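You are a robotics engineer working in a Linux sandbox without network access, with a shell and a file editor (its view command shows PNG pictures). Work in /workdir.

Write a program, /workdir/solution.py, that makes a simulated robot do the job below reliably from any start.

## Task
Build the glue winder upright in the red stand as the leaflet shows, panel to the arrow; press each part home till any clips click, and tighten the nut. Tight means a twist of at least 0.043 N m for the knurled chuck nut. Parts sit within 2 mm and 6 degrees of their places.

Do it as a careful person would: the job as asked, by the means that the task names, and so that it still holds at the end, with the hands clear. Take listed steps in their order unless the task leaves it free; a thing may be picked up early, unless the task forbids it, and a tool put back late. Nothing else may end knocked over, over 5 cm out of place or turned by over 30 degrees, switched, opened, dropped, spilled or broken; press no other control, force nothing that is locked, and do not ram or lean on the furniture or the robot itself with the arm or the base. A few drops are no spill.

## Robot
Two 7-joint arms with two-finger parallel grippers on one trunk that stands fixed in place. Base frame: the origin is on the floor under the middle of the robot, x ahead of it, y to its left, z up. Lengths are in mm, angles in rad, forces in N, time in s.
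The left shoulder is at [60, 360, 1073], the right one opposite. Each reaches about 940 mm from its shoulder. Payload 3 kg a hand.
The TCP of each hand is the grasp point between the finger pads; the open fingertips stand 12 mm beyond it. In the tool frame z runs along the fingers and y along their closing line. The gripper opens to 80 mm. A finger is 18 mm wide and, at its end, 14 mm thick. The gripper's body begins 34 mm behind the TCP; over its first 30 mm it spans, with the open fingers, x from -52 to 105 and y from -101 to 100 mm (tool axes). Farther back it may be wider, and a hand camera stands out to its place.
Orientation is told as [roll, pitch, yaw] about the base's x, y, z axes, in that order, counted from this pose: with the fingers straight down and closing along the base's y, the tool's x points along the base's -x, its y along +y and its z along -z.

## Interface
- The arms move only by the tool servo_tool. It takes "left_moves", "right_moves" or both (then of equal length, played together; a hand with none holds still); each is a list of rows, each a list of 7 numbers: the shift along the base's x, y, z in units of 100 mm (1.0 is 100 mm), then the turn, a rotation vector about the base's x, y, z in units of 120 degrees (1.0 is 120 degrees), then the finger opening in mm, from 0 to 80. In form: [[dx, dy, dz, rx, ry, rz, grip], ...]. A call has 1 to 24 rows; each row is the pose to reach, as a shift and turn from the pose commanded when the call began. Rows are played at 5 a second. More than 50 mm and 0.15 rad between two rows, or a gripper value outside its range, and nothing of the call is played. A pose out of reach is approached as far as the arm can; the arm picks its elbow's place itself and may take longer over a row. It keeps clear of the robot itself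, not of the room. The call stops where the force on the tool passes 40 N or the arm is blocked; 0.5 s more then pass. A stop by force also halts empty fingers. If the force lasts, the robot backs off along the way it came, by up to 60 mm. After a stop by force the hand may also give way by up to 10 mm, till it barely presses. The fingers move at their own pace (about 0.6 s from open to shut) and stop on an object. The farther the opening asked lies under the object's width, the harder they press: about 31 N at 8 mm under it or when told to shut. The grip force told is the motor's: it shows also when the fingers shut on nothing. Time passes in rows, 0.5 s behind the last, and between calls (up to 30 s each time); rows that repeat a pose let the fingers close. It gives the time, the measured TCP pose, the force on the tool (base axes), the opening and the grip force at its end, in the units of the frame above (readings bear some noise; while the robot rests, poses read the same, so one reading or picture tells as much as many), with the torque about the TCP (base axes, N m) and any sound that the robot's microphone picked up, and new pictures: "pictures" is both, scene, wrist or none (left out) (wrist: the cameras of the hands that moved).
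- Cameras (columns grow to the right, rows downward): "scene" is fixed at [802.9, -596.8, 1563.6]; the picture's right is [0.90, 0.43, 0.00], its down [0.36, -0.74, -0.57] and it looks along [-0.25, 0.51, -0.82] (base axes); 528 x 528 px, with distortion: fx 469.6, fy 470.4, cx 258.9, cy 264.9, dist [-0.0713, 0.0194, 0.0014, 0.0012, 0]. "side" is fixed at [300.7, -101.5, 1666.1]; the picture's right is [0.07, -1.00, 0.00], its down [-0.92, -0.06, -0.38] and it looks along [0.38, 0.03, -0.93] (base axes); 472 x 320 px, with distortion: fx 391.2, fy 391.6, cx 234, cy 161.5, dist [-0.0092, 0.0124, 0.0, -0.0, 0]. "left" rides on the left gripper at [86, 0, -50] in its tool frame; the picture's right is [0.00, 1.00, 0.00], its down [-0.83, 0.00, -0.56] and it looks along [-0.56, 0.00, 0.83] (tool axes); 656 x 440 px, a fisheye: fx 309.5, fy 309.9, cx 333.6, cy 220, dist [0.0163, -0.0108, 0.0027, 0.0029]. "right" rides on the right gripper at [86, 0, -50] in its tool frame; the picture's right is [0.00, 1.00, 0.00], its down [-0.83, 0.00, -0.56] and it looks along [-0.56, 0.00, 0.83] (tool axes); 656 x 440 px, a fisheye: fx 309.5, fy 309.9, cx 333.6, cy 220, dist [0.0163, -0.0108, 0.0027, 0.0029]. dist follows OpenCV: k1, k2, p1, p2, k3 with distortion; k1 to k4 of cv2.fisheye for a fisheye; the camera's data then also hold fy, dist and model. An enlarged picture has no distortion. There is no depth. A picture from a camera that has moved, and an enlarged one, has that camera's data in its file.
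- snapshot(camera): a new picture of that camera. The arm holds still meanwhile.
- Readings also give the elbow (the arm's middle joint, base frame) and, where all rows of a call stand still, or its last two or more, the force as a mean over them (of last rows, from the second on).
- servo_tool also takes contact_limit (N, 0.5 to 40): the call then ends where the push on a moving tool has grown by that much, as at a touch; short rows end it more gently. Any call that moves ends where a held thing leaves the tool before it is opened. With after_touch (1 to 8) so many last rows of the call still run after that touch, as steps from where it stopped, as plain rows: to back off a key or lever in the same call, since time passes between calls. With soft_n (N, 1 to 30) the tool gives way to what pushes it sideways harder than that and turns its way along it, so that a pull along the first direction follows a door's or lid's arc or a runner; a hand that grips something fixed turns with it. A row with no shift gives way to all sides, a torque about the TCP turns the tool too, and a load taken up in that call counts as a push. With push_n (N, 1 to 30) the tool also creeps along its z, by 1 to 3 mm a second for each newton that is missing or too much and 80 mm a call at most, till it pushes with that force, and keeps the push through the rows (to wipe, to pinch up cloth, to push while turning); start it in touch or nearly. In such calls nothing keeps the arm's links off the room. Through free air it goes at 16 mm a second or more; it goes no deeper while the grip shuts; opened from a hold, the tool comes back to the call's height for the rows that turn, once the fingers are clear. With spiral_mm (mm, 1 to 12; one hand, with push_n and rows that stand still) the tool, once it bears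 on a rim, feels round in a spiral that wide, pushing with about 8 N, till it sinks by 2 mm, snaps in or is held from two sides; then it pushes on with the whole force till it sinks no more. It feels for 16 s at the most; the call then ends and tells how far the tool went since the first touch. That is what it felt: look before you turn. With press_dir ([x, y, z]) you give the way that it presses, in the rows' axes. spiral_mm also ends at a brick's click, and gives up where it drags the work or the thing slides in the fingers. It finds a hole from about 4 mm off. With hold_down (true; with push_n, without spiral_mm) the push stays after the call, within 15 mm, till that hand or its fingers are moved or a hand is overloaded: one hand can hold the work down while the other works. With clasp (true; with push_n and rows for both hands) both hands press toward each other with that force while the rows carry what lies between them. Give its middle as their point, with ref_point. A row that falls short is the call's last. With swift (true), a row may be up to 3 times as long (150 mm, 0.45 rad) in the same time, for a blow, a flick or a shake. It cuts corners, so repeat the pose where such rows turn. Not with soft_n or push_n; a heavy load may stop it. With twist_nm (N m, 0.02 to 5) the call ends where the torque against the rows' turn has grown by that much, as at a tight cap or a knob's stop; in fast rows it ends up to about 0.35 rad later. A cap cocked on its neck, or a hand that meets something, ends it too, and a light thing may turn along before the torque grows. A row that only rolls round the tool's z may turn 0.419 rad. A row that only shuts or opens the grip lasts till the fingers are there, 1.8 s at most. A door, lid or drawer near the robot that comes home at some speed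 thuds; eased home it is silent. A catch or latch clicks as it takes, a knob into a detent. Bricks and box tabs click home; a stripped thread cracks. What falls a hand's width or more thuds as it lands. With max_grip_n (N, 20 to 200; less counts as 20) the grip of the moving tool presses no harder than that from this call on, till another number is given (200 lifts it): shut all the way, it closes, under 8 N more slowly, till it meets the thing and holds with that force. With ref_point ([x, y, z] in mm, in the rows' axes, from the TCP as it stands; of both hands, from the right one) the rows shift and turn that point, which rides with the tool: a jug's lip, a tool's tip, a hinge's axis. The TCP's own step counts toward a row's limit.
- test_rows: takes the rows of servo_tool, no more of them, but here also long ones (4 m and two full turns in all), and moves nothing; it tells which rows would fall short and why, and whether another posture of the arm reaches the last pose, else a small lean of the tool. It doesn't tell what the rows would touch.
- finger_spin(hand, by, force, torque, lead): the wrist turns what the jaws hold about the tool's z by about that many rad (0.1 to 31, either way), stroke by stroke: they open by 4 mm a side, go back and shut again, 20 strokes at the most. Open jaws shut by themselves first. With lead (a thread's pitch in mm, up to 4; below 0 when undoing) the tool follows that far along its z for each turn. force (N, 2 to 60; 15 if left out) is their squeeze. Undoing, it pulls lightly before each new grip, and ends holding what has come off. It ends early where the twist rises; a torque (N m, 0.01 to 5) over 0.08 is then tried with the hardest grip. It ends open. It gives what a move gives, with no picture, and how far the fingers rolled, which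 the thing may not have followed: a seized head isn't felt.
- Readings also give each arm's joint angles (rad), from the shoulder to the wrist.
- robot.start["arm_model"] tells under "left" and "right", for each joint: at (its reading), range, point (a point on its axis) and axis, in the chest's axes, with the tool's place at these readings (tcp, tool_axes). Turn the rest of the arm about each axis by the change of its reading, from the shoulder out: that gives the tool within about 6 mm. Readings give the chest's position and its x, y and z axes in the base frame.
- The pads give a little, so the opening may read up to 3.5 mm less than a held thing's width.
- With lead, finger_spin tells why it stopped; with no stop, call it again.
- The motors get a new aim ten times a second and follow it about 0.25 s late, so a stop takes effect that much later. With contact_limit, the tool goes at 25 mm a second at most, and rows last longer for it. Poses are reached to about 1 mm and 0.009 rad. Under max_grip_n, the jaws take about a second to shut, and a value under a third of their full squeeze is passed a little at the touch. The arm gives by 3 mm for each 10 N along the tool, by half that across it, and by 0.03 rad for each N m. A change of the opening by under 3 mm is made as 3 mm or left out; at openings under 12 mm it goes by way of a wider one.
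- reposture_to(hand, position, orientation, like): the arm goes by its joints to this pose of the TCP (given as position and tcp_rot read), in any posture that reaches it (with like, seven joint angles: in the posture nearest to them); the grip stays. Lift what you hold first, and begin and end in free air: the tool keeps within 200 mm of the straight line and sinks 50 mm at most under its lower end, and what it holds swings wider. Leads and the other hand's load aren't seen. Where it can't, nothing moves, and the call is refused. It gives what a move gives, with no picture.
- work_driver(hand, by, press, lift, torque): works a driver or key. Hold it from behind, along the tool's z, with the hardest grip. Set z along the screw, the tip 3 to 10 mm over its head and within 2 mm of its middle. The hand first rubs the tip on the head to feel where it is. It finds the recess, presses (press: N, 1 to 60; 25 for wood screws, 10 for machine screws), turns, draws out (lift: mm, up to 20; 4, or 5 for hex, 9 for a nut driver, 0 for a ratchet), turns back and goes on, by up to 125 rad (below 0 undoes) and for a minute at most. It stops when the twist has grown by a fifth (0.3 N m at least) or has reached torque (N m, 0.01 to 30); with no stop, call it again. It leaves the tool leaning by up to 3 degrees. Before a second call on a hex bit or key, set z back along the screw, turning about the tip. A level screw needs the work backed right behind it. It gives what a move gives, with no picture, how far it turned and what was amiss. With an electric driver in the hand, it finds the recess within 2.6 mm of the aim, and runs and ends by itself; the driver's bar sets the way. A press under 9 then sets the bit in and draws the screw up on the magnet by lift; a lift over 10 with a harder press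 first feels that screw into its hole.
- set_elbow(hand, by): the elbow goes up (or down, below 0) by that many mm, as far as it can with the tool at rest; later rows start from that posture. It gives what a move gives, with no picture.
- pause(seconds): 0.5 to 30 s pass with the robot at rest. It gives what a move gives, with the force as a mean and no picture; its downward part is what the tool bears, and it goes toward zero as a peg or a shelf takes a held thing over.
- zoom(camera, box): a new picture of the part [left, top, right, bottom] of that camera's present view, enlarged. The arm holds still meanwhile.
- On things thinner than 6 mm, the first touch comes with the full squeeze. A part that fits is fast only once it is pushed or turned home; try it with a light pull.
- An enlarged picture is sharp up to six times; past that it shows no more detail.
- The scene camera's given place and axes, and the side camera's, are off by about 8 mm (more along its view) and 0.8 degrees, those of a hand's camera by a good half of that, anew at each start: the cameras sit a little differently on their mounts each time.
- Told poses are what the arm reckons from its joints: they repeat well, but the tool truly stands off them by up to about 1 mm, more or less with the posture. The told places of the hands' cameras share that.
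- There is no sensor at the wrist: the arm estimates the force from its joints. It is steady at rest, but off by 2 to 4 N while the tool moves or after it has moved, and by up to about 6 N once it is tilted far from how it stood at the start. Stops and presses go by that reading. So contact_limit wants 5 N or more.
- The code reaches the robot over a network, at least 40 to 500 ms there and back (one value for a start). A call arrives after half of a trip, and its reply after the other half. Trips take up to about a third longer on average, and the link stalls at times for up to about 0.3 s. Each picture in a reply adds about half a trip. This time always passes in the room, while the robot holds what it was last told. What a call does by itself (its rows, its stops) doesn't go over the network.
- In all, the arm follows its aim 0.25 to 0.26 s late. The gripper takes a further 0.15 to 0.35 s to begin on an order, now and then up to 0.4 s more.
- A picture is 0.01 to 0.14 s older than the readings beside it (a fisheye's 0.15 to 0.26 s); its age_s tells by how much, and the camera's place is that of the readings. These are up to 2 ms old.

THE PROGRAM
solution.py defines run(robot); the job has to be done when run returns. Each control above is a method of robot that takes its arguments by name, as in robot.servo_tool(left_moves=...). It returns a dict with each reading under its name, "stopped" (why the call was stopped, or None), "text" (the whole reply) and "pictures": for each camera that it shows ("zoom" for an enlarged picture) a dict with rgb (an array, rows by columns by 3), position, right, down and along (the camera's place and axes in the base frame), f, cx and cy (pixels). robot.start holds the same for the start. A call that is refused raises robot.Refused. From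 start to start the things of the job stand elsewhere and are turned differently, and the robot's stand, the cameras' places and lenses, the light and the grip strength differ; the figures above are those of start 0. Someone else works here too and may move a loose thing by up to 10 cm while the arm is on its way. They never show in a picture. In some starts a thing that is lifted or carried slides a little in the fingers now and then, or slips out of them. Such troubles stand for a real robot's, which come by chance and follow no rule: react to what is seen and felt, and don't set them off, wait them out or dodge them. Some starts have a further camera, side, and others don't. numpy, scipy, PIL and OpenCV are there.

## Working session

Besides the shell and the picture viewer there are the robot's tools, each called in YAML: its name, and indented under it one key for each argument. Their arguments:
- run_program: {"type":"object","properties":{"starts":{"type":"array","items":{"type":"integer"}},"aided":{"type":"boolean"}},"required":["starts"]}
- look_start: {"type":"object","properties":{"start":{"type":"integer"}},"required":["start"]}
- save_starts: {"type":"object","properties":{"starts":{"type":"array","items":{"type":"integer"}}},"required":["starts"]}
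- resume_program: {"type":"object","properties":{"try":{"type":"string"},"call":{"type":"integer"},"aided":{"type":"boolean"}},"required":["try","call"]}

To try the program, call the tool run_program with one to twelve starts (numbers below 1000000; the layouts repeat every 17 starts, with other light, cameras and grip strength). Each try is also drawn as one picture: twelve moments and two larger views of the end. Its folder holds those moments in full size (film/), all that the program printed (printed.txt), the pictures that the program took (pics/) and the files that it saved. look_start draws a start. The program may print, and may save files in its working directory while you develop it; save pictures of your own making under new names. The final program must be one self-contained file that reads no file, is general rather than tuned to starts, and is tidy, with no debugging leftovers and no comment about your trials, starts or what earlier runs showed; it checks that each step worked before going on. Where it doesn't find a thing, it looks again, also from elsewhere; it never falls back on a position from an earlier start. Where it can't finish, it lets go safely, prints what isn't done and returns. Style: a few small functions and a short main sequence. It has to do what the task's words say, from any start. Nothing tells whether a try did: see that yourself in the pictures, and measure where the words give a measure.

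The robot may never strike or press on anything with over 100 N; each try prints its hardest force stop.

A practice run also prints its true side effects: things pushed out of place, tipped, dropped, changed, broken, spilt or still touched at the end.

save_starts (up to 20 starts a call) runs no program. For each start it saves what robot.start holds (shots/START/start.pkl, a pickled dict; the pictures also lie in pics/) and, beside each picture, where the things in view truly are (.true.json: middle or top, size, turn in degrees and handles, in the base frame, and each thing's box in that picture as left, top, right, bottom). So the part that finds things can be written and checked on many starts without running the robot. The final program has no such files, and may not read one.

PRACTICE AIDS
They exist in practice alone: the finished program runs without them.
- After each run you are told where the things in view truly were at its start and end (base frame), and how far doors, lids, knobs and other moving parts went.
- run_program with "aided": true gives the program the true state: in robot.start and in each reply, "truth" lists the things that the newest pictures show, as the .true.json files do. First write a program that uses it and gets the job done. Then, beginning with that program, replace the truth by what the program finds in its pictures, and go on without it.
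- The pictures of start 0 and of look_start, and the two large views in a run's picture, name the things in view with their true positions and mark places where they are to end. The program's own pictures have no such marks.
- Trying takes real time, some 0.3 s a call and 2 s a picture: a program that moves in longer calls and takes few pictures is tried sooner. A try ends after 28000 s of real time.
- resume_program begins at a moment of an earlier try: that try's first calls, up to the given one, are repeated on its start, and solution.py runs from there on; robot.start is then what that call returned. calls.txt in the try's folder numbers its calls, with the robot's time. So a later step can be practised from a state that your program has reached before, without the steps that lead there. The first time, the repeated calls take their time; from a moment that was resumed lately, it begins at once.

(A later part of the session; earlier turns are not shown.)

```bash
cd /workdir; cat src/k_build.py; cat dev/harness.py dev/harness2.py dev/e8.py dev/mk.sh dev/res.sh
```

```text
# ---------------------------------------------------------------- building

def watch(room, arm, point):
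    """Brings the other arm's camera to where it sees the point past this arm's fingers."""
    other, closing = room.other(arm), heading(arm.tool[:3, 1])
    facing = heading(point - other.chain.points[0])
    options = [(abs(off - 45) / 15 + away / 150 + abs(elevation - 24) / 10 + abs((azimuth - facing + 180) % 360 - 180) / 60,
                azimuth, elevation, away)
               for off in (45, 35, 55, 25, 65) for azimuth in closing + np.array([off, -off, 180 + off, 180 - off])
               for elevation in (24, 32, 40) for away in (250, 320, 400, 480, 600)]
    if not room.go_to_see(other, point, [option[1:] for option in sorted(options)]):
        raise Trouble(f"the {other.side} arm finds no place from which to watch the build")


def sight(room, arm, thing, point, radius, play=2.0):
    """Fits the thing and the build to a view of the point by each camera. Tells how well the thing shows."""
    built = [room.things[name] for name in room.built]
    views = [room.look(each, point, radius, [thing, *room.screens()]) for each in (arm, room.other(arm))]
    eye = views[0].eye
    cameras = {view.mount: slack(view.mount.pose, 1.5, spread) for view, spread in zip(views, (0.001, 0.05))}
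    lock_on([(view, each) for view in views for each in built], cameras, 4)
    lock_on([(view, thing) for view in views], {thing: slack(pose(thing.middle), play, 3)}, 2.5 * np.max(play))
    loose = {each: slack(pose(each.middle), 0.15, 0.3) for each in built[1:]}
    shares = fit([(view, each) for each in (thing, *built) for view in views],
                 {**loose, **cameras, thing: slack(pose(thing.middle), np.divide(play, 2), 1.5)}, widths=(0.25, 0.2, 0.15, 0.1, 0.1))
    for each in (thing, *built):
        each.pose = pose(eye - views[0].eye) @ each.pose
    return np.nansum(shares[:2]) / max(np.isfinite(shares[:2]).sum(), 1)


def in_line(room, part, gate, height, now):
    """The pose in which the part is in line with the gate and that far over it, and is turned the least from now."""
    at = room.things[gate].pose @ shift(z=part.gates[gate] + height)
    spin = heading((inverse(at) @ now)[:3, 0])
    return at @ turn(Z, 180 * round(spin / 180) if part.sides else spin)


def height_over(room, arm, name):
    """How high the held part's bottom is over that of a built one."""
    return (inverse(room.things[name].pose) @ arm.held().pose)[2, 3]


def steer(room, arm, gate, heights, **options):
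    """Takes the held part through these heights over the gate, in line with it."""
    tools = [in_line(room, arm.grasp.part, gate, height, arm.held().pose) @ inverse(arm.load.pose) for height in heights]
    arm.go([shift(z=(arm.tool - arm.aim)[2, 3]) @ arm.aim_for(tool) for tool in tools], rest=1, **options)


def descend(room, arm, gate, height):
    """Lowers the held part, in line with the gate, to that height over it."""
    now = height_over(room, arm, gate) - arm.grasp.part.gates[gate]
    if now > height + 1.5:
        steer(room, arm, gate, np.linspace(now, height, int((now - height) / 4) + 2), contact_limit=12)


def check_load(room, arm):
    """Finds by both cameras how the part truly sits in the fingers."""
    for _ in range(3):
        held = arm.held()
        shown = sight(room, arm, held, held.pose[:3, 3], 38)
        arm.load.pose = inverse(arm.tool) @ held.pose
        if shown > 0.33:
            return


def enter(room, arm, gate):
    """Lowers the held part into the gate; where it lands on the rim, lifts it and tries again."""
    part = arm.grasp.part
    for tries in range(15):
        if tries % 3 == 0:
            check_load(room, arm)
        steer(room, arm, gate, (3, 1.5, 0, -1.5, -3))
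        note('  peck',gate,six(inverse(room.things[gate].pose)@arm.held().pose),'h %.2f'%(height_over(room, arm, gate)-part.gates[gate]),arm.force)
        if height_over(room, arm, gate) < part.gates[gate] - 1.5:
            return
        arm.go([shift(z=3) @ arm.aim, shift(z=6) @ arm.aim], rest=1)
    raise Trouble(f"the {part.name} doesn't go into the {gate}")


def press(arm, force, depth):
    """Pushes straight down till the force is reached or the hand has sunk that far.

    The arm bends outward under the load, so its aim is drawn back to keep the hand in place."""
    free, start = arm.force, arm.tool[:3, 3]
    inward = unit((arm.chain.points[0] - start) * (1, 1, 0))
    for _ in range(25):
        push, gone = arm.force - free, arm.tool[:3, 3] - start
        if push[2] > force or -gone[2] > depth:
            break
        down = np.clip((force - push[2]) / 2.5, 1.2, STEP)
        aside = (0.2 * down * inward + 0.15 * push) * (push[2] > 2.5) - 0.7 * gone
        arm.go([shift(*aside[:2], -down) @ arm.aim], rest=1)
        note('   press gone',arm.tool[:3,3]-start,'lag',(arm.tool-arm.aim)[:3,3],arm.force-free,arm.width,'%.1f'%angle(arm.tool,arm.aim))
    arm.go(path(arm.aim, pose(arm.tool[:3, 3] - 0.3 * Z, arm.aim[:3, :3]), speed=3))


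def is_home(room, arm, part):
    """Whether the part that was let go shows at its seat."""
    thing = room.things[part.name]
    shown = sight(room, arm, thing, apply(thing.pose, (0, 0, min(part.shape.middle[2], 20))), 38)
    at = inverse(room.things[part.base].pose) @ thing.pose
    note('SEATED',part.name,six(at),'want',part.seat,'shown %.2f'%shown)
    return shown > 0.2 and np.all(np.abs(at[:3, 3] - part.seat * Z) < (1.5, 1.5, 0.9)) and at[2, 2] > np.cos(np.radians(4))


def press_on_top(room, arm, part, force):
    """Presses on the part with the fingertips, one on each side of its axis. Gives the arm that did it."""
    corners = part.shape.triangles.reshape(-1, 3)
    crown = corners[np.hypot(*corners[:, :2].T) > 3.6, 2].max() + FINGER.high[2]
    at = pose(apply(room.things[part.name].pose, crown * Z), room.things["stand"].pose[:3, :3])
    options = [(each.effort(tool) + (each is not arm), each, tool) for each in room.arms
               for tool in (at @ turn(Z, side) @ DOWNWARD for side in (90, 270)) if each.chain.reach(tool) is not None]
    if not options:
        raise Trouble(f"no hand gets over the {part.name}")
    _, arm, tool = min(options, key=lambda option: option[0])
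    room.move(arm, over(room, arm, tool, 7, 8), 7, rest=1)
    arm.home_in(shift(z=1.5) @ tool)
    press(arm, force, 9)
    room.things[part.name].pose[2, 3] += min((arm.tool - tool)[2, 3], 0)
    rise(room, arm, 8)
    return arm


def hold_over(room, move):
    """Brings the part over the build, and the other hand's camera to where it can watch."""
    arm, part = move.arm, move.grasp.part
    goal = in_line(room, part, list(part.gates)[0], 8, move.goal)
    room.move(arm, over(room, arm, goal @ inverse(arm.load.pose), arm.width, 7))
    watch(room, arm, goal[:3, 3])
    check_load(room, arm)


def insert(room, arm):
    """Takes the held part through its gates, presses it home and lets it go."""
    part = arm.grasp.part
    for gate in part.gates:
        descend(room, arm, gate, 3)
        if part.drop:
            check_load(room, arm)
            steer(room, arm, gate, (3, 1.5, 0, -0.5))
        else:
            enter(room, arm, gate)
    if not part.drop:
        if part.name not in ('rod','chuck body'): descend(room, arm, part.base, part.seat + 4 - part.gates[part.base])
        note('   press from %.2f'%height_over(room, arm, part.base))
        press(arm, part.press, height_over(room, arm, part.base) - part.seat + DEPTH)
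    thing = let_go(room, arm)
    thing.pose = shift(z=-part.drop) @ thing.pose


def add_to_build(room, part):
    """Notes the part as built. Its pose is turned to agree with the stand's as far as its shape allows."""
    thing = room.things[part.name]
    spin = heading((inverse(room.things["stand"].pose) @ thing.pose)[:3, 0])
    thing.pose = thing.pose @ turn(Z, -180 * round(spin / 180) if part.sides else -spin)
    room.built.append(part.name)


import pickle, time, os, sys
np.set_printoptions(precision=2, suppress=True, linewidth=170)
def truth(o):
    t=o.get('truth'); t=t['things'] if isinstance(t,dict) else t
    return {x['name']:x for x in t or []}
_vi=View.__init__
def _init(s,picture,*a,**k): _vi(s,picture,*a,**k); s.rgb=picture['rgb']
View.__init__=_init
def pack(v): return dict(pic=dict(rgb=v.rgb,f=v.focal,cx=v.centre[0],cy=v.centre[1]),carrier=v.carrier,mount=v.mount.pose)
def unpack(d): return View(d['pic'],d['carrier'],d['mount'])
def draw(view,things,scale=1):
    im=view.rgb.copy()
    if scale!=1: im=cv2.resize(im,None,fx=scale,fy=scale,interpolation=cv2.INTER_CUBIC)
    for t,col in zip(things,itertools.cycle([(255,0,255),(255,255,0),(0,255,255)])):
        ids,w=view.edges(t); u=(view.pixels(apply(t.pose,t.shape.points[ids]))+.5)*scale-.5
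        for p in u: cv2.circle(im,(int(p[0]*16),int(p[1]*16)),14,col,-1,cv2.LINE_AA,4)
    return np.ascontiguousarray(im[::-1,::-1] if view.camera[2,1]>0 else im)
def sheet(ims,out,cols=3,size=560,labels=None):
    ims=[cv2.resize(i,(size,size),interpolation=cv2.INTER_AREA) for i in ims]
    for i,l in zip(ims,labels or []): cv2.putText(i,str(l),(4,16),0,.5,(255,255,0),1,cv2.LINE_AA)
    while len(ims)%cols: ims.append(np.zeros_like(ims[0]))
    cv2.imwrite(out,np.vstack([np.hstack(ims[i:i+cols]) for i in range(0,len(ims),cols)])[...,::-1])
def six(p): return np.r_[p[:3,3],np.degrees(Rotation.from_matrix(p[:3,:3]).as_rotvec())]
LONG={'tail piece':'tail piece','blue contact board':'contact board','round cell':'cell','green control board':'control board','drive motor':'motor','gearbox':'gearbox','ball bearing':'bearing','winding rod':'rod','cell sleeve':'cell sleeve','motor mount':'motor mount','tool housing':'housing','nose piece':'nose piece','chuck body':'chuck body','knurled chuck nut':'nut','collet':'collet'}
ALLSH={**SHAPES,**POSTS,'stand':STAND,'bolts':BOLTS,'leaflet':LEAFLET,'next kit':NEXT_KIT}
def freeze(room): return dict(things={n:t.pose.copy() for n,t in room.things.items()},built=list(room.built),table=room.table,misses=dict(room.misses),aims=[a.aim for a in room.arms],grasps=[a.grasp and {**vars(a.grasp),'part':a.grasp.part.name} for a in room.arms],arms=[(a.mount,a.grip,None if a.load is None else ([n for n in SHAPES if SHAPES[n] is a.load.shape][0],a.load.pose)) for a in room.arms])
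def thaw(room,f):
    room.things={n:Thing(ALLSH[n],p.copy()) for n,p in f['things'].items()}; room.built=list(f['built']); room.table=f['table']; room.misses=dict(f['misses'])
    for a,(m,g,l) in zip(room.arms,f['arms']): a.mount,a.grip,a.load=m,g,l and Thing(SHAPES[l[0]],l[1])
    for a,g in zip(room.arms,f.get('grasps',())): 
        if isinstance(g,dict): a.grasp=Grasp.__new__(Grasp); vars(a.grasp).update(g,part=PARTS[g['part']])
def note(*a): pass
def label(g):
    p=g.pose; side=heading(p[:3,1])-90; tilt=np.degrees(np.arctan2(-(turn(Z,-side)@p)[0,2],-p[2,2]))
    return ('end' if abs(p[2,1])>.5 else '%d/%d'%(round(side)%360,round(tilt)))+('L%dS%d'%(g.lean,g.skew) if g.lean or g.skew else '')


import builtins, re, resource
START=int(re.findall(r'start(\d+)',os.getcwd())[-1]) if 'start' in os.getcwd() else -1
def note(*a):
    with open('log.txt','a') as f: builtins.print(*a,file=f)
class Proxy:
    def __init__(s,robot,start=None,calls=0): s.r=robot; s.start=start or robot.start; s.calls=calls; s.Refused=robot.Refused; s.last=robot.start; s.truth={}
    def __getattr__(s,name):
        f=getattr(s.r,name)
        def g(**k):
            s.calls+=1; o=f(**k); s.last=o
            if o.get('truth'): s.truth.update({LONG.get(n,n):t for n,t in truth(o).items()})
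            if name!='zoom':
                extra=[l for l in o['text'].split('\n') if not re.match(r'(left_|right_|chest|t:|truth)',l) and l.strip()]
                if o.get('stopped') or any(w in o['text'] for w in ('click','sound','crack','thud')): note('   #',s.calls,name,o.get('stopped'),'|'.join(extra)[:300])
            return o
        return g
LOOKS=[]; NDUMP=[0]
_look=Room.look
def _l(s,*a,**k): v=_look(s,*a,**k); LOOKS.append(v); del LOOKS[:-4]; return v
Room.look=_l
def dump(tag,views,things,P):
    f='d%03d_%s'%(P.calls,tag.replace(' ','_'))
    sheet([draw(v,things) for v in views],f+'.jpg',cols=len(views),size=640)
    pickle.dump(dict(views=[pack(v) for v in views],things=[([n for n in ALLSH if ALLSH[n] is t.shape][0],t.pose.copy()) for t in things],arms=[(a.tool,a.width) for a in ROOM[0].arms]),open(f+'.pkl','wb'))
ROOM=[]
def checkpoint(room,P,tag,**more):
    st={k:v for k,v in P.start.items() if k!='truth'}
    pickle.dump(dict(calls=P.calls,room=freeze(room),start=st,**more),open('cp_%s.pkl'%tag.replace(' ','_'),'wb')); note('checkpoint',tag,'call',P.calls,'t',P.last.get('t'),'cpu %.0f'%time.process_time(),'MB',resource.getrusage(0).ru_maxrss//1024)
def begin(robot):
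    import signal
    def boom(*a): raise SystemExit('WATCHDOG')
    signal.signal(signal.SIGALRM,boom); signal.alarm(globals().get('WATCH',900))
    f='/workdir/dev/resume%d.pkl'%START
    if robot.start['t']>0.5:
        c=pickle.load(open(f,'rb')); P=Proxy(robot,c['start'],c['calls']); room=Room(P); thaw(room,c['room'])
        for i,a in enumerate(room.arms): a.read(robot.start); a.aim=c['room']['aims'][i] if distance(c['room']['aims'][i],a.tool)<3 else (note('REPLAY DIVERGED'),a.tool)[1]
    else: c=None; P=Proxy(robot); room=Room(P)
    ROOM[:]=[room]
    return P,room,c
def versus(P,name,thing):
    t=P.truth.get(name)
    return '' if t is None else 'vs truth %s yaw %.1f tilt %.1f'%(thing.middle-t['centre'],t['yaw'],t['tilt'])
def use(P,room):
    g=globals()
    m0,s0=g['measure'],g['sight']
    def m1(room,move):
        th=room.things[move.grasp.part.name]; was=th.pose.copy(); ok=m0(room,move)
        note(' measure',move.grasp.part.name,ok,'moved',th.middle-apply(was,th.shape.middle),'%.1f'%angle(was,th.pose),six(th.pose),'low %.2f'%(th.dots[:,2].min()-room.floor(th.middle)),versus(P,move.grasp.part.name,th))
        dump('m',LOOKS[-2:],[th],P); return ok
    def s1(room,arm,thing,*a,**k):
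        was=thing.pose.copy(); S=room.things['stand'].pose.copy(); r=s0(room,arm,thing,*a,**k); S1=room.things['stand'].pose
        note(' sight',P.calls,'moved',six(inverse(was)@thing.pose),'build',(S1-S)[:3,3],'in stand',six(inverse(S1)@thing.pose),'last',six(inverse(S1)@room.things[room.built[-1]].pose),np.round(r,2)[:2] if np.ndim(r) else '%.2f'%r)
        dump('s',LOOKS[-2:],[thing]+[room.things[n] for n in room.built[::-1][:2]],P); return r
    g['measure'],g['sight']=m1,s1
def arc(room, arm, axis, way, step=7.0, count=21):
    poses, joints, dots = [], arm.joints, room.dots(without=[*room.built,'nut'])
    for degrees in way * step * np.arange(1, count + 1):
        tool = axis @ turn(Z, degrees) @ inverse(axis) @ arm.aim
        joints = arm.chain.solve(tool, joints, 0.15)
        if joints is None or min(room.links_leeway(arm, joints, dots), room.arms_leeway(arm, joints), gap(HAND, tool, dots) - 10) < 0:
            break
        poses.append(tool)
    return poses
def tq(arm): return np.array(arm.reply[arm.side+'_ft_torque'])
def stack(P,room):
    S=room.things['stand'].pose
    return ' '.join('%s %s/%.1f'%(n[:4],apply(inverse(S),P.truth[n]['centre']).round(1),P.truth[n]['tilt']) for n in room.built[-5:]+['nut'] if n in P.truth)
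def nut_explore(room,P,arm):
    part=arm.grasp.part; chuck=room.things['chuck body']
    descend(room, arm, 'rod', 3); enter(room, arm, 'rod')
    descend(room, arm, 'chuck body', 6); check_load(room, arm); steer(room, arm, 'chuck body', (6,5))
    press(arm, 4, 16); note('nut rests at %.2f'%height_over(room,arm,'chuck body'))
    check_load(room, arm); note('nut rests at %.2f'%height_over(room,arm,'chuck body'),stack(P,room))
    room.park(room.other(arm)); checkpoint(room,P,'nut on')
    load=arm.load.pose; total=0; grasp=arm.grasp; fine=0
    for k in range(30):
        axis=pose(arm.held().pose[:3,3]); poses=[shift(z=-1.5)@p for p in arc(room,arm,axis,-1,3.5,42)]; t0=tq(arm); i=0; top=0
        note('stroke',k,len(poses)*3.5,'h %.2f'%height_over(room,arm,'chuck body'),'tq',t0*100,arm.joints)
        while i<len(poses):
            n=1 if fine else 8; a0=arm.tool
            stopped=arm.play(poses[i:i+n],rest=2,**({} if fine else dict(twist_nm=0.04))); i+=n; total+=np.degrees(rotvec(a0,arm.tool)[2])
            note('   %.0f'%total,'h %.2f'%height_over(room,arm,'chuck body'),'tq',tq(arm)*100,'F',arm.force,arm.width,stopped or '')
            if stopped: i=int(np.argmin([angle(p,arm.tool) for p in poses]))+1
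            if fine or stopped and abs(tq(arm)[2]-t0[2])>0.025: fine+=1
            if fine>25 or fine and abs(tq(arm)[2]-t0[2])>TQMAX: break
        nut=room.things['nut']=arm.held(); arm.load=None
        arm.go([pose(arm.aim[:3,3]+(arm.tool-arm.aim)[2,3]*Z,arm.aim[:3,:3])],grasp.opening+3,rest=2)
        sh=sight(room,arm,nut,nut.middle,25,(0.3,0.3,2)); note(' seen',six(inverse(chuck.pose)@nut.pose),'%.2f'%sh,stack(P,room))
        if fine>25 or fine and i<len(poses): break
        ideal=pose(np.r_[nut.pose[:3,3]],turn(Z,heading((arm.tool@load)[:3,0]))[:3,:3])@inverse(load)
        arm.go([ideal]); arm.go(arc(room,arm,pose(nut.pose[:3,3]),1) or [ideal],rest=2); arm.set_grip(0,rest=2)
        arm.load=Thing(part.shape,load); del room.things['nut']
    rise(room,arm,8)
def run(robot):
    P,room,c=begin(robot); use(P,room); g=globals(); id0=identify
    def id1(room,parts,views,tumbled=False):
        if not tumbled: pickle.dump(dict(views=[pack(v) for v in views],room=freeze(room),start={k:v for k,v in P.start.items() if k!='truth'},truth=P.truth),open('tiles.pkl','wb'))
        return id0(room,parts,views,tumbled)
    g['identify']=id1
    try:
        if c is None:
            survey(room); note('missing',[n for n in PARTS if n not in room.things],list(P.last))
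            for n in PARTS:
                if n in room.things and n in P.truth and np.linalg.norm(room.things[n].middle-P.truth[n]['centre'])>6: note('WRONG',n,versus(P,n,room.things[n]))
            checkpoint(room,P,'survey')
        for name in [n for n in PARTS if n not in room.built]:
            part=PARTS[name]; part.press=FORCE.get(name,part.press)
            held=[a for a in room.arms if a.load]
            if held: arm=held[0]
            else:
                move=fetch(room,part); arm=move.arm; hold_over(room,move); checkpoint(room,P,'over '+name)
            if name=='nut': nut_explore(room,P,arm); break
            insert(room,arm); note(is_home(room,arm,part),stack(P,room))
            if name in TOP:
                arm=press_on_top(room,arm,part,TOP[name]); watch(room,arm,room.things[name].pose[:3,3]); note(is_home(room,arm,part),stack(P,room))
            add_to_build(room,part); checkpoint(room,P,name)
    except Exception as e:
        import traceback; note(traceback.format_exc()); print(room.built[-1],repr(e)[:200])
#!/bin/bash
cd /workdir; cat src/[a-x]_*.py dev/harness.py "$@" > /workdir/solution.py
#!/bin/bash
# res.sh runfolder tag
cd /workdir; k=${1##*start}; cp runs/$1/cp_$2.pkl dev/resume$k.pkl; python3 -c "import pickle;print('$1',pickle.load(open('dev/resume$k.pkl','rb'))['calls'])"
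```

```bash
cd /workdir; ls runs/029_start35/cp_* ; tail -25 runs/029_start35/log.txt | cut -c1-260; grep -n "out of reach" runs/029_start*/calls.txt | cut -c1-250 | head; tail -12 runs/029_start37/log.txt | cut -c1-250; head -5 runs/029_start35/calls.txt | cut -c1-200; wc -l runs/029_start35/calls.txt
```

```text
runs/029_start35/cp_bearing.pkl
runs/029_start35/cp_cell.pkl
runs/029_start35/cp_cell_sleeve.pkl
runs/029_start35/cp_contact_board.pkl
runs/029_start35/cp_control_board.pkl
runs/029_start35/cp_gearbox.pkl
runs/029_start35/cp_housing.pkl
runs/029_start35/cp_motor.pkl
runs/029_start35/cp_motor_mount.pkl
runs/029_start35/cp_nose_piece.pkl
runs/029_start35/cp_over_bearing.pkl
runs/029_start35/cp_over_cell.pkl
runs/029_start35/cp_over_cell_sleeve.pkl
runs/029_start35/cp_over_chuck_body.pkl
runs/029_start35/cp_over_contact_board.pkl
runs/029_start35/cp_over_control_board.pkl
runs/029_start35/cp_over_gearbox.pkl
runs/029_start35/cp_over_housing.pkl
runs/029_start35/cp_over_motor.pkl
runs/029_start35/cp_over_motor_mount.pkl
runs/029_start35/cp_over_nose_piece.pkl
runs/029_start35/cp_over_tail_piece.pkl
runs/029_start35/cp_survey.pkl
runs/029_start35/cp_tail_piece.pkl
 sight 587 moved [ 0.33 -0.54  0.41 -1.26  0.55 -0.72] build [ 0.19 -0.08  0.27] in stand [ -0.11  -0.33 117.73  -0.85   0.13  29.47] last [ -0.23  -0.03 106.09   0.09  -0.1    0.54] 0.53
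SEATED chuck body [-0.33 -0.2  35.8  -0.97  0.27 29.32] want 35.0 shown 0.53
True moto [-0.3 -0.7 77.8]/0.0 gear [ -0.3  -0.8 103.8]/0.0 bear [  0.5  -1.5 102.8]/0.0 hous [-0.3 -0.7 65.8]/0.0 nose [ -0.2  -0.9 111.8]/0.0 nut [  85.7 -180.2    6.2]/0.0
    home_in [0.26 0.27 1.29] [0.3 0.4 2.8] None
    home_in [0.36 0.27 0.39] [0.1 0.5 3.9] None
    home_in [0.36 0.37 0.09] [ 0.  -0.1  2.4] None
   press gone [-0.8 -0.5 -1.9] lag [-0.13  0.14  0.38] [1.3 0.5 1.8] 6.7 0.3
   press gone [ 0.5  0.4 -2.2] lag [0.61 0.69 2.58] [0.6 0.3 4.3] 6.7 0.3
   press gone [ 0.2  0.7 -2.5] lag [1.01 1.47 4.78] [0.5 0.1 9.4] 6.7 0.2
   press gone [ 0.2  0.1 -2.7] lag [1.51 1.59 7.08] [ 0.4  1.  12.8] 6.7 0.3
   press gone [ 0.7  0.5 -2.8] lag [2.53 2.15 9.48] [ 0.8  0.4 19.4] 6.7 0.4
   # 598 servo_tool stopped in row 2 (right hand): the force on the tool passed its limit at 40 N (the readings are from after the stop); the commanded pose is now the measured one right joints allow a turn about the tool's z of: [2.269, -4.014]|stops so far: 
Traceback (most recent call last):
  File "solution.py", line 1738, in run
    arm=press_on_top(room,arm,part,TOP[name]); watch(room,arm,room.things[name].pose[:3,3]); note(is_home(room,arm,part),stack(P,room))
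  File "solution.py", line 1545, in press_on_top
    press(arm, force, 9)
    ~~~~~^^^^^^^^^^^^^^^
  File "solution.py", line 1519, in press
    arm.go([shift(*aside[:2], -down) @ arm.aim], rest=1)
    ~~~~~~^^^^^^^^^^^^^^^^^^^^^^^^^^^^^^^^^^^^^^^^^^^^^^
  File "solution.py", line 755, in go
    raise Trouble(f"the {self.side} arm was {self.reply['stopped']}")
<run_path>.Trouble: the right arm was stopped in row 2 (right hand): the force on the tool passed its limit at 40 N (the readings are from after the stop); the commanded pose is now the measured one

  peck motor [ 0.54  0.52 47.64  0.02 -0.07 -0.22] h 24.79 [-1.6  0.5 -0.3]
Traceback (most recent call last):
  File "solution.py", line 1736, in run
    insert(room,arm); note(is_home(room,arm,part),stack(P,room))
    ~~~~~~^^^^^^^^^^
  File "solution.py", line 1569, in insert
    enter(room, arm, gate)
    ~~~~~^^^^^^^^^^^^^^^^^
  File "solution.py", line 1504, in enter
    raise Trouble(f"the {part.name} doesn't go into the {gate}")
<run_path>.Trouble: the gearbox doesn't go into the motor

1 3.0 s servo_tool
2 3.3 s zoom
3 6.3 s servo_tool
4 6.5 s zoom
5 10.6 s servo_tool
598 runs/029_start35/calls.txt
```

View /workdir/start0/pics/000_scene.png

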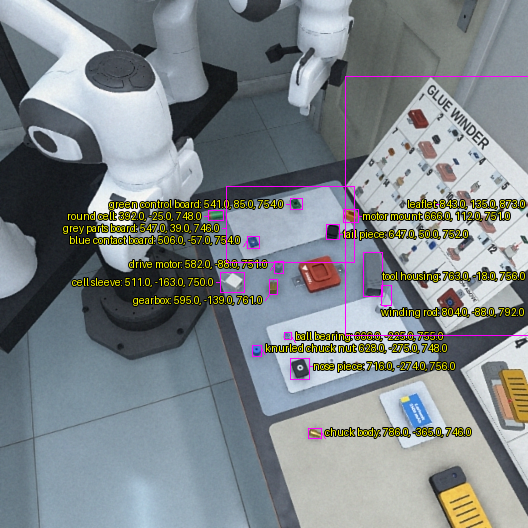

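```bash
cd /workdir; grep -n -A14 "^gearbox" runs/029_start37/log.txt | cut -c1-230 | tail -40; cat dev/e9.py; cat runs/030_start37/printed.txt | cut -c1-400 | head -40
```

```text
148:gearbox left 0/0 last []
149- measure gearbox True moved [-0.18  0.11  0.05] 0.2 [356.73 135.52 739.29  -0.    -0.    37.91] low -1.24 vs truth [-0.27  0.52 -0.01] yaw -142.0 tilt 0.0
150:gearbox left 0/0 last []
151-    home_in [ 0.27 -0.22 16.86] [-1.5  1.   0.3] None
152-    home_in [ 1.17  0.68 10.36] [-1.6  0.2 -0.6] None
153-    home_in [2.57 1.18 1.56] [-2.7  0.4 -0.5] None
154-    home_in [1.17 1.08 0.56] [-2.2  0.5  0.5] None
155-  width 14.9 of 14.9 42.9
156- sight 288 moved [ 0.82  0.18 -1.54  0.37 -2.24  0.05] build [-0.04 -0.22 -0.18] in stand [ -0.14   3.35 123.33   1.71  -1.46  -2.94] last [-0.7  -0.15 66.58  0.17 -0.38 -0.23] 0.62
157-checkpoint over gearbox call 288 t None cpu 98 MB 499
158- sight 291 moved [-0.15 -0.02  0.12 -0.08 -0.09  0.09] build [ 0.06  0.09 -0.06] in stand [ -1.33  -0.83 119.9    0.05  -0.42  -0.28] last [-0.62 -0.18 66.62  0.18 -0.4  -0.23] 0.61
159-  peck motor [ 0.16  0.28 47.28 -0.19 -0.02 -0.05] h 24.43 [-1.7  0.5  0.4]
160-  peck motor [ 0.16  0.3  47.28 -0.13 -0.02 -0.05] h 24.43 [-2.   0.   0.3]
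161-  peck motor [ 0.02 -0.85 46.88 -0.19 -0.02 -0.05] h 24.03 [-2.2  1.  -0.8]
162- sight 299 moved [ 0.07 -0.01 -0.05 -0.05 -0.01 -0.14] build [-0.07  0.1   0.06] in stand [ -0.64  -1.08 119.5    0.    -0.43  -0.43] last [-0.61 -0.2  66.63  0.2  -0.43 -0.25] 0.62
163-  peck motor [-0.09  0.46 47.67  0.37  0.12  0.26] h 24.82 [-0.4 -0.7 -0.1]
164-  peck motor [ 0.24 -1.01 47.57 -0.31  0.01 -0.17] h 24.72 [-0.4  0.8  0.3]
def run(robot):
    P,room,c=begin(robot); use(P,room)
    c=pickle.load(open('/workdir/runs/029_start37/cp_motor.pkl','rb')); thaw(room,c['room'])
    p0=Arm.play
    def p1(s,poses,*a,**k):
        r=p0(s,poses,*a,**k)
        note('play',s.side,len(poses),'off',(s.tool-s.aim)[:3,3],'%.1f'%angle(s.tool,s.aim),s.joints,'|'.join(l for l in s.reply['text'].split('\n') if not re.match(r'(left_|right_|chest|t:|truth)',l) and l.strip())[:600]); return r
    Arm.play=p1
    for a,aim in zip(room.arms,c['room']['aims']): room.move(a,shift(z=20)@aim)
    note(list(P.last)); note(P.last['text'])
    m=fetch(room,PARTS['gearbox'])
    a=m.arm
    o=robot.test_rows(left_moves=[[0,0,.3,0,0,0,20],[6,0,.3,0,0,0,20]]); note(o)
    a.play([shift(x=40*i,z=100)@a.aim if i>2 else shift(z=33*(i+1))@a.aim for i in range(3)]+[shift(x=45*i,z=100)@a.aim for i in range(1,15)],rest=3)
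    a.play([shift(x=-40)@a.aim],rest=3)
```

```bash
cd /workdir; tail -32 runs/029_start26/log.txt | cut -c1-230; tail -25 runs/029_start19/log.txt | cut -c1-230; cat dev/dry.py dev/dims.py dev/v.py dev/lib.py
```

```text
 sight 143 moved [ 0.02  0.05  0.07  0.1  -0.05  0.17] build [-0.02 -0.01  0.12] in stand [  -0.33   -0.78   30.58   -0.22    0.03 -179.52] last [ 0.23 -0.1  21.3   0.    0.04  0.64] 0.32
 sight 145 moved [-0.01 -0.05 -0.04 -0.1   0.04 -0.17] build [-0.01 -0.02 -0.04] in stand [  -0.33   -0.71   30.58   -0.15    0.18 -179.7 ] last [ 0.25 -0.08 21.3  -0.    0.05  0.64] 0.32
  peck tail piece [  0.42   0.23  12.08  -0.28  -0.1  179.67] h -1.02 [-0.4  2.   6.2]
  peck tail piece [   0.11    0.41   12.15   -0.21   -0.26 -179.95] h -0.95 [-1.6  1.9  6.3]
  peck tail piece [   0.26   -0.29   12.28    0.38    0.28 -179.91] h -0.82 [-0.2  2.4  5.4]
 sight 153 moved [ 0.02  0.06  0.03  0.13 -0.05  0.18] build [-0.01  0.04  0.11] in stand [  -0.22   -0.96   30.26    0.12   -0.65 -179.51] last [ 0.33 -0.01 21.3  -0.01  0.05  0.64] 0.32
 sight 155 moved [-0.02 -0.04 -0.   -0.08  0.04 -0.11] build [-0.01 -0.08  0.1 ] in stand [  -0.25   -0.86   30.15    0.18   -0.53 -179.63] last [ 0.38  0.02 21.3  -0.01  0.05  0.64] 0.30
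 sight 157 moved [-0.01  0.   -0.04  0.01  0.    0.02] build [ 0.    0.01 -0.02] in stand [  -0.24   -0.87   30.13    0.18   -0.54 -179.6 ] last [ 0.4   0.02 21.29 -0.01  0.05  0.64] 0.30
  peck tail piece [   0.12    0.04   11.72    0.09    0.47 -179.74] h -1.38 [-1.3  1.4  8.2]
  peck tail piece [   0.54    0.18   11.72    0.09    0.47 -179.74] h -1.38 [-2.7  2.8  7.9]
  peck tail piece [  0.19  -0.15  12.06   0.05   0.52 179.84] h -1.04 [-0.8  4.5  7.8]
 sight 165 moved [0.   0.03 0.01 0.07 0.01 0.01] build [ 0.3  -0.14 -0.2 ] in stand [ -0.28  -0.48  30.23   0.31   1.   179.92] last [ 0.42  0.03 21.29 -0.01  0.05  0.64] 0.30
 sight 167 moved [-0.    0.    0.04  0.01 -0.    0.01] build [-0.01 -0.06  0.1 ] in stand [ -0.31  -0.43  30.16   0.31   1.01 179.93] last [ 0.45  0.05 21.29 -0.01  0.05  0.64] 0.32
 sight 169 moved [-0.01 -0.   -0.02  0.    0.    0.01] build [ 0.    0.   -0.01] in stand [ -0.31  -0.44  30.15   0.3    1.01 179.94] last [ 0.47  0.07 21.29 -0.01  0.05  0.64] 0.31
  peck tail piece [  -0.11   -0.38   11.91    0.13    0.09 -179.9 ] h -1.19 [0.9 4.  6.9]
  peck tail piece [  -0.11    0.18   11.91    0.13    0.09 -179.9 ] h -1.19 [0.  3.5 9.6]
  peck tail piece [  0.43   0.28  11.84   0.04  -0.45 179.9 ] h -1.26 [-0.8  3.1  6.8]
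 sight 177 moved [-0.01 -0.02 -0.03 -0.03  0.04 -0.03] build [-0.03  0.24 -0.22] in stand [  0.37   0.1   29.94   0.09  -0.48 179.77] last [ 0.47  0.01 21.3  -0.01  0.06  0.43] 0.60
  peck tail piece [ -0.06  -0.19  12.1   -0.36   0.21 179.84] h -1.00 [-0.2  1.8  7.2]
  peck tail piece [   0.23   -0.19   12.04    0.05    0.33 -179.64] h -1.06 [-0.1  1.8  6.6]
  peck tail piece [   0.44    0.23   11.92   -0.08    0.06 -179.95] h -1.18 [-0.8  3.4  9.2]
Traceback (most recent call last):
  File "solution.py", line 1736, in run
    insert(room,arm); note(is_home(room,arm,part),stack(P,room))
    ~~~~~~^^^^^^^^^^
  File "solution.py", line 1569, in insert
    enter(room, arm, gate)
    ~~~~~^^^^^^^^^^^^^^^^^
  File "solution.py", line 1504, in enter
    raise Trouble(f"the {part.name} doesn't go into the {gate}")
<run_path>.Trouble: the cell sleeve doesn't go into the tail piece

  File "solution.py", line 1736, in run
    insert(room,arm); note(is_home(room,arm,part),stack(P,room))
    ~~~~~~^^^^^^^^^^
  File "solution.py", line 1567, in insert
    steer(room, arm, gate, (3, 1.5, 0, -0.5))
    ~~~~~^^^^^^^^^^^^^^^^^^^^^^^^^^^^^^^^^^^^
  File "solution.py", line 1473, in steer
    arm.go([shift(z=(arm.tool - arm.aim)[2, 3]) @ arm.aim_for(tool) for tool in tools], rest=1, **options)
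    ~~~~~~^^^^^^^^^^^^^^^^^^^^^^^^^^^^^^^^^^^^^^^^^^^^^^^^^^^^^^^^^^^^^^^^^^^^^^^^^^^^^^^^^^^^^^^^^^^^^^^^
  File "solution.py", line 754, in go
    if self.play(poses, grip, rest, **options):
       ~~~~~~~~~^^^^^^^^^^^^^^^^^^^^^^^^^^^^^^
  File "solution.py", line 745, in play
    self.read(self.robot.servo_tool(**{f"{self.side}_moves": rows}, **options))
              ~~~~~~~~~~~~~~~~~~~~~^^^^^^^^^^^^^^^^^^^^^^^^^^^^^^^^^^^^^^^^^^^
  File "solution.py", line 1632, in g
    s.calls+=1; o=f(**k); s.last=o
                  ~^^^^^
           ~~~~~~~~~~~~^^
Refused: row 1 steps farther than a row can; nothing moved

import os; os.environ['OPENBLAS_NUM_THREADS']='1'
exec(open('/workdir/dev/lib.py').read()); cv2.setNumThreads(1)
import types, glob, collections, traceback
STEP=2.5; DEPTH=5
class Fake:
    class Refused(Exception): pass
    def __init__(s,start):
        s.start=start; s.o=dict(start); s.ch={k:Chain(start,k) for k in('left','right')}; s.calls=0; s.rows=0; s.short=0; s.held={}
        for c in s.ch.values(): c.low=c.low-0.02; c.high=c.high+0.02
        s.cmd={k:pose(start[k+'_position'],Rotation.from_euler('xyz',start[k+'_tcp_rot']).as_matrix())@DOWNWARD for k in s.ch}
    def put(s,k,tool,j):
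        s.cmd[k]=tool; s.o.update({k+'_position':tool[:3,3],k+'_tcp_rot':Rotation.from_matrix((tool@inverse(DOWNWARD))[:3,:3]).as_euler('xyz'),k+'_joint angles':j,'stopped':None})
    def reposture_to(s,hand,position,orientation,like):
        s.calls+=1; s.rows+=25; s.rep=getattr(s,'rep',0)+1
        s.put(hand,pose(position,Rotation.from_euler('xyz',orientation).as_matrix())@DOWNWARD,np.array(like)); return dict(s.o)
    def servo_tool(s,**kw):
        s.calls+=1
        for k in s.ch:
            rows=kw.get(k+'_moves')
            if not rows: continue
            assert len(rows)<=24
            s.rows+=len(rows)+2.5; c0=last=s.cmd[k]; j=np.array(s.o[k+'_joint angles'])
            for r in rows:
                t=pose(c0[:3,3]+100*np.array(r[:3]),Rotation.from_rotvec(np.radians(120)*np.array(r[3:6])).as_matrix()@c0[:3,:3])
                assert distance(t,last)<=50 and np.radians(angle(t,last))<=.15,('row',distance(t,last),angle(t,last))
                n=s.ch[k].solve(t,j,0,25)
                if n is None: s.short+=1; s.where=traceback.extract_stack()[-4].name
                else: j=n
                last=t
            s.put(k,last,j); s.o[k+'_gripper_width']=max(rows[-1][6],s.held.get(k,0))
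        return dict(s.o)
def load(k):
    if os.path.exists(f'dev/room{k}.pkl'): st,fr=pickle.load(open(f'dev/room{k}.pkl','rb'))
    else: c=pickle.load(open(sorted(glob.glob(f'runs/*_start{k}/cp_survey.pkl'))[-1],'rb')); st,fr=c['start'],c['room']
    R=Fake(st); room=Room(R); thaw(room,fr); return R,room
rng=np.random.default_rng(int(os.environ.get('SEED',0)))
Room.look=lambda s,*a,**k: types.SimpleNamespace(colour_share=lambda t:1)
def lock_on(sights,loose,reach):
    for t in loose: t.pose=pose(rng.normal(0,.3,3))@t.pose
fit=lambda sights,*a,**k: np.ones(len(sights))
sight=lambda *a,**k:.6
def press(arm,force,depth): arm.go(path(arm.aim,shift(z=DEPTH-depth)@arm.aim))
_grip,_let=grip,let_go
LINE=[]
def grip(room,move):
    room.arms[0].robot.held[move.arm.side]=move.grasp.width-1; _grip(room,move)
    LINE.append('%s:%s%s%s'%(move.grasp.part.name[:3]+move.grasp.part.name[-1],move.arm.side[0],label(move.grasp),'' if move.last else '>up' if move.goal[2,2]>.9 else '>lay'))
def let_go(room,arm): arm.robot.held[arm.side]=0; return _let(room,arm)
def note(*a):
    if os.environ.get('V'): print(*a)
def dry(k):
    R,room=load(k); LINE.clear(); t00=time.time(); fails=[]
    for n,part in PARTS.items():
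        t0=time.time()
        try:
            if n not in room.things: raise Trouble('missing')
            move=fetch(room,part); hold_over(room,move)
            if n=='nut' and 'dry_nut' in globals(): dry_nut(room,move.arm)
            else: insert(room,move.arm)
        except Trouble as e:
            fails.append(f'!! {n}: {e} '+'/'.join(f.name for f in traceback.extract_tb(e.__traceback__)[1:]))
            if os.environ.get('STOP'): globals().update(room=room,R=R); raise
            for a in room.arms: a.load=None; R.held.clear(); R.put(a.side,a.home,a.chain.reach(a.home)); a.read(R.o); a.aim=a.tool
        room.things[n]=Thing(part.shape,room.things[part.base].pose@shift(z=part.seat)); room.built.append(n)
        if time.time()-t0>8: LINE.append('(%.0fs)'%(time.time()-t0))
    print(k,'L%d'%(int(k)%17),' '.join(l for l in LINE if os.environ.get('ALL') or not l.endswith('/0')),'| calls',R.calls,'sim %.0f'%(R.rows/5),'short',R.short,getattr(R,'where',''),'rep',getattr(R,'rep',0),'cpu %.0f'%(time.time()-t00),flush=True)
    for f in fails: print('     ',f,flush=True)
if __name__=='__main__':
    for k in sys.argv[1:]: dry(k)
exec(open('/workdir/dev/tiles.py').read())
def dumps(pat,name,first=True):
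    out=[]
    for f in sorted(glob.glob(pat)):
        o=pickle.load(open(f,'rb')); th=o['things']
        for i,(n,p) in enumerate(th[:1] if first else th):
            if n==name:
                vs=[unpack(d) for d in o['views']]
                for v in vs: v.screens=[x for tl,w in o['arms'] for x in [Thing(FINGER,(v.carrier if f.endswith('m.pkl') and distance(tl,vs[1].carrier)<1 else tl)@turn(Z,a)@shift(y=w/2)) for a in(0,180)]+[Thing(PALM,tl)]]+[Thing(ALLSH[m],q) for m,q in th if m!=name]
                out.append((f,vs,p))
    return out
def score(shape,D,w=(.6,.4,.25,.15,.1,.1)):
    r=[]
    for f,vs,p in D:
        t=Thing(shape,p.copy()); r.append(np.nanmean(fit([(v,t) for v in vs],{t:slack(pose(t.middle),1,1)},widths=w)))
    return np.mean(r)
def descend_dims(fn,p,D,steps=(.5,.2),rounds=1):
    best=score(fn(p),D); print('start %.3f'%best,flush=True)
    for st in steps:
        for k in list(p)*rounds:
            for sg in (1,-1):
                ok=False
                for _ in range(4):
                    q={**p,k:round(p[k]+sg*st,2)}; s=score(fn(q),D)
                    if s>best+.001: best,p,ok=s,q,True
                    else: break
                if ok: break
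        print('%.3f'%best,p,flush=True)
    return p
import sys,cv2,numpy as np,glob
r=sys.argv[1]; ims=[cv2.imread(glob.glob(f'/workdir/runs/{r}/d{int(n):03d}_*.jpg')[0]) for n in sys.argv[2:]]
im=np.vstack(ims); 
if len(ims)>2: im=cv2.resize(im,None,fx=.75,fy=.75,interpolation=cv2.INTER_AREA)
cv2.imwrite('/tmp/a.jpg',im)
import glob
for f in sorted(glob.glob('/workdir/src/[a-x]_*.py'))+['/workdir/dev/harness.py']: exec(compile(open(f).read(),f,'exec'))
```

```bash
cd /workdir; for k in 0 21 35 37 19; do echo "== $k"; grep -E "^  peck|SEATED|press from" runs/029_start$k/log.txt | sed -E 's/\[[^]]*\] h/h/' | cut -c1-110 | head -44; done | cut -c1-100 | awk '{printf "%s%s", $0, (/SEATED|==/?"\n":" | ")}' | cut -c1-330
```

```text
== 0
  peck stand h -2.90 [-0.2 -0.1 -1.1] |    press from 16.35 | SEATED tail piece [   0.06    0.15   14.17   -0.14   -0.01 -179.63] want 14.1 shown 0.59
SEATED contact board [ -0.16   0.02   7.37   0.39   0.21 179.69] want 7.1 shown 0.56
  peck tail piece h -2.60 [-1.5  1.9 -0.1] |    press from 10.50 | SEATED cell sleeve [  0.07   0.11   9.51  -0.03  -0.31 179.69] want 9.5 shown 0.43
  peck cell sleeve h -2.74 [-2.4 -0.8 -2.5] |    press from 5.12 | SEATED cell [  -0.08   -0.06    0.77    0.04    0.61 -119.04] want 0.8 shown 0.67
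  peck cell sleeve h -2.56 [ 0.2  0.6 -2.2] |    press from 39.24 | SEATED control board [  -0.05   -0.02   34.53   -0.62    0.69 -178.85] want 34.55 shown 0.72
  peck cell sleeve h -2.76 [-1.8  0.9 -0.7] |    press from 39.04 | SEATED motor mount [ 0.   -0.05 38.05  0.52  0.59  0.38] want 37.95 shown 0.69
  peck motor mount h -3.35 [-0.1 -0.5  0.9] |    press from 10.55 | SEATED motor [  0.15  -0.02   5.14  -0.34   0.14 179.7 ] want 5.1 shown 0.66
  peck motor h -2.83 [-0.6 -0.1  2.4] |    press from 20.02 | SEATED gearbox [ -0.06   0.28  15.53   0.55  -0.17 179.94] want 15.5 shown 0.56
  peck gearbox h -2.74 [-0.8  0.3  1. ] |    press from 22.55 | SEATED bearing [ 0.24 -0.17 17.8   1.7   0.9  30.12] want 18.4 shown 0.57
== 21
  peck stand h -3.79 [-1.2 -0.7 -1.7] |    press from 15.46 | SEATED tail piece [  0.13  -0.3   14.18   0.24  -0.04 179.78] want 14.1 shown 0.64
SEATED contact board [  -0.72   -0.86   11.33    0.63    2.61 -179.97] want 7.1 shown 0.41
  peck tail piece h -2.52 [-1.5 -1.9  1. ] |    press from 10.58 | SEATED cell sleeve [ 0.06  0.04  9.38 -0.13  0.06  0.01] want 9.5 shown 0.54
  peck cell sleeve h -2.89 [-0.6  0.  -0.9] |    press from 5.21 | SEATED cell [ 0.64 -0.46  0.87  0.16 -0.33 -4.97] want 0.8 shown 0.55
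  peck cell sleeve h -2.90 [ 0.8 -1.   1.3] |    press from 38.90 | SEATED control board [  0.46  -0.36  34.49  -0.45   0.68 179.8 ] want 34.55 shown 0.72
== 35
  peck stand h -2.86 [ 1.4  0.1 -0.4] |    press from 16.39 | SEATED tail piece [  -0.27    0.19   14.15   -0.22    0.05 -179.89] want 14.1 shown 0.62
SEATED contact board [  -0.43   -0.64    7.73   -1.51    0.22 -179.58] want 7.1 shown 0.43
  peck tail piece h -2.48 [-0.5 -0.5  5.8] |    press from 10.62 | SEATED cell sleeve [  -0.02   -0.12    9.42   -0.12   -0.2  -179.44] want 9.5 shown 0.59
  peck cell sleeve h -3.32 [1.3 0.3 1. ] |    press from 4.58 | SEATED cell [ 0.06  0.88  0.91  1.46 -0.28 -0.52] want 0.8 shown 0.54
  peck cell sleeve h -3.71 [-0.2  1.5 -0.3] |    press from 38.09 | SEATED control board [   0.32   -0.03   34.54    0.97    1.43 -179.52] want 34.55 shown 0.67
  peck cell sleeve h -2.29 [0.7 0.8 5.2] |    press from 39.51 | SEATED motor mount [ -0.14  -0.05  38.14   0.51  -0.31 179.97] want 37.95 shown 0.62
  peck motor mount h -3.29 [1.  0.8 3.1] |    press from 8.90 | SEATED motor [ -0.25   0.02   5.12  -0.24   0.08 179.98] want 5.1 shown 0.60
  peck motor h -2.94 [0.2 0.2 2.4] |    press from 19.91 | SEATED gearbox [  0.16   0.14  15.56   0.42  -0.22 179.6 ] want 15.5 shown 0.54
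  peck gearbox h -3.60 [ 0.9 -0.2  2.6] |    press from 22.50 | SEATED bearing [ 0.85  0.15 17.81  0.63  0.09 60.88] want 18.4 shown 0.51
  peck gearbox h -3.26 [0.5 0.9 1.9] |   peck motor mount h -3.53 [0.5 0.4 1.4] |   peck tail piece h -3.92 [0.4 0.6 0.8] |    press from 9.18 | SEATED housing [-0.63  0.05  7.25  0.02 -0.15  0.07] want 7.1 shown 0.61
SEATED housing [-0.26  0.13  7.2  -0.01 -0.18 -0.09] want 7.1 shown 0.52
  peck gearbox h -3.16 [0.4 0.3 2.4] |   peck housing h -3.26 [ 0.7 -0.1  1.7] |    press from 86.74 | SEATED nose piece [  -0.02    0.02   85.15    0.17   -0.26 -179.6 ] want 84.15 shown 0.61
SEATED nose piece [  -0.13    0.2    84.75    0.14   -0.35 -179.61] want 84.15 shown 0.61
  peck gearbox h -2.66 [1.3 0.8 1.4] |    press from 40.74 | SEATED chuck body [-0.33 -0.2  35.8  -0.97  0.27 29.32] want 35.0 shown 0.53
== 37
  peck stand h -1.01 [-4.8  0.9  6.8] |   peck stand h -3.21 [-1.8  0.2 -0.3] |    press from 16.04 | SEATED tail piece [   0.29    0.09   14.18    0.42    0.12 -179.89] want 14.1 shown 0.64
SEATED contact board [   0.71    0.07    6.8    -1.87    1.28 -178.36] want 7.1 shown 0.58
  peck tail piece h -2.61 [0.4 1.5 1.2] |    press from 10.49 | SEATED cell sleeve [ -0.31   0.31   9.18   0.02   0.01 179.93] want 9.5 shown 0.52
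  peck cell sleeve h -2.88 [-0.7  0.9  1. ] |    press from 4.62 | SEATED cell [-0.1   0.17  0.87 -0.22 -0.56 32.72] want 0.8 shown 0.54
  peck cell sleeve h -3.23 [ 0.1 -0.4  0.8] |    press from 38.57 | SEATED control board [ -0.49  -0.35  34.57  -0.01   0.22 179.68] want 34.55 shown 0.77
  peck cell sleeve h -2.86 [-0.7  0.1  0.6] |    press from 38.94 | SEATED motor mount [ -0.12   0.03  38.     0.11   0.79 179.49] want 37.95 shown 0.70
  peck motor mount h -3.29 [-1.3  0.   0. ] |    press from 9.11 | SEATED motor [-0.18  0.    5.11  0.47 -0.37  0.04] want 5.1 shown 0.67
  peck motor h 24.43 [-1.7  0.5  0.4] |   peck motor h 24.43 [-2.   0.   0.3] |   peck motor h 24.03 [-2.2  1.  -0.8] |   peck motor h 24.82 [-0.4 -0.7 -0.1] |   peck motor h 24.72 [-0.4  0.8  0.3] |   peck motor h 24.32 [-1.5 -0.4  0.2] |   peck motor h 24.36 [-1.   0.1  0.8] |   peck motor h 23.96 [-0.5 -0.1 -0.4] |   peck mot
  peck stand h -2.97 [ 0.9 -0.8  0.8] |    press from 16.28 | SEATED tail piece [ -0.25   0.11  14.16   0.09   0.09 179.89] want 14.1 shown 0.66
```

```bash
cd /workdir; grep -B12 -A1 "SEATED cell sleeve" runs/029_start35/log.txt | cut -c1-200; cat runs/030_start37/log.txt | cut -c1-330 | head -12; ls runs/029_start26/d1[4-7]*jpg
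```

```text
 sight 220 moved [ 0.02 -0.7  -0.36  0.3   0.11  0.25] build [-0.76 -0.86  1.58] in stand [   0.05    1.66   45.25   -0.04   -0.24 -179.77] last [-0.69 -0.4  21.91  0.4   1.1   0.73] 0.60
checkpoint over cell sleeve call 220 t None cpu 206 MB 493
 sight 223 moved [-0.17  0.19 -0.02  0.26  0.29 -1.12] build [ 0.28  0.05 -0.46] in stand [ -0.44   0.07  29.86  -0.73  -0.07 179.71] last [-0.68 -0.43 21.89  0.4   1.11  0.74] 0.54
  peck tail piece [  0.27   0.22  10.62  -0.02   0.11 179.77] h -2.48 [-0.5 -0.5  5.8]
   press from 10.62
   press gone [ 0.3  0.1 -0.2] lag [0.63 0.21 2.82] [-1.2 -1.   4.8] 24.5 0.2
   press gone [ 0.2  0.1 -0.4] lag [1.36 0.67 5.12] [-0.5 -1.   8.9] 24.5 0.2
   press gone [ 0.2 -0.1 -0.9] lag [2.01 0.93 7.12] [-0.3 -1.3 15.7] 24.5 0.3
   press gone [-0.3 -0.1 -1.7] lag [2.13 1.3  8.82] [ 1.5 -0.6 17.9] 24.5 0.4
   press gone [ 0.   0.1 -1.9] lag [ 2.44  1.77 11.12] [-1.1 -0.7 24.1] 24.5 0.5
   press gone [ 0.3  0.2 -1.9] lag [ 3.11  2.16 12.32] [-2.2 -1.2 27.3] 24.5 0.5
 sight 235 moved [ 0.12  0.54  0.08  0.16 -0.17  0.69] build [ 0.12  0.22 -0.18] in stand [   0.16    0.12   23.62   -0.31   -0.1  -179.16] last [-0.68 -0.43 21.89  0.4   1.11  0.74] 0.59
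SEATED cell sleeve [  -0.02   -0.12    9.42   -0.12   -0.2  -179.44] want 9.5 shown 0.59
True tail [ 0.4  0.3 20.6]/0.0 cont [ 0.4  1.7 22.6]/0.0 nut [  85.7 -178.6    7. ]/0.0
play left 9 off [-0.2 -0.3 -0.4] 0.2 [ 0.36  0.55  0.24  1.86 -0.18  0.76 -0.09] left joints allow a turn about the tool's z of: [4.014, -2.793]
play left 14 off [ 0.06  0.25 -0.5 ] 0.3 [-0.18 -0.48 -0.15  2.48 -0.07  1.13 -0.29] left joints allow a turn about the tool's z of: [4.189, -3.316]
play right 9 off [-0.09 -0.15 -0.11] 0.2 [ 0.42  0.    0.44  2.46 -0.28  0.56  1.1 ] right joints allow a turn about the tool's z of: [0.873, -4.712]
['stopped', 'text', 't', 'left_position', 'left_tcp_rot', 'left_contact_force', 'left_mean force', 'left_ft_torque', 'left_gripper_width', 'left_finger_force', 'left_joint angles', 'left_elbow', 'right_position', 'right_tcp_rot', 'right_contact_force', 'right_mean force', 'right_ft_torque', 'right_gripper_width', 'right_finger_f
t: 12.0
left_position: [436.7, 495.2, 1095.7]
left_tcp_rot: [-0.002, 0.002, -0.004]
left_contact_force: [-2.0, 1.1, -0.8]
left_mean force: [-2.01, 1.1, -0.82]
left_ft_torque: [0.04, -0.02, 0.23]
left_gripper_width: 18.7
left_finger_force: 0.0
runs/029_start26/d141_s.jpg
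runs/029_start26/d143_s.jpg
runs/029_start26/d145_s.jpg
runs/029_start26/d153_s.jpg
runs/029_start26/d155_s.jpg
runs/029_start26/d157_s.jpg
runs/029_start26/d165_s.jpg
runs/029_start26/d167_s.jpg
runs/029_start26/d169_s.jpg
runs/029_start26/d177_s.jpg
```

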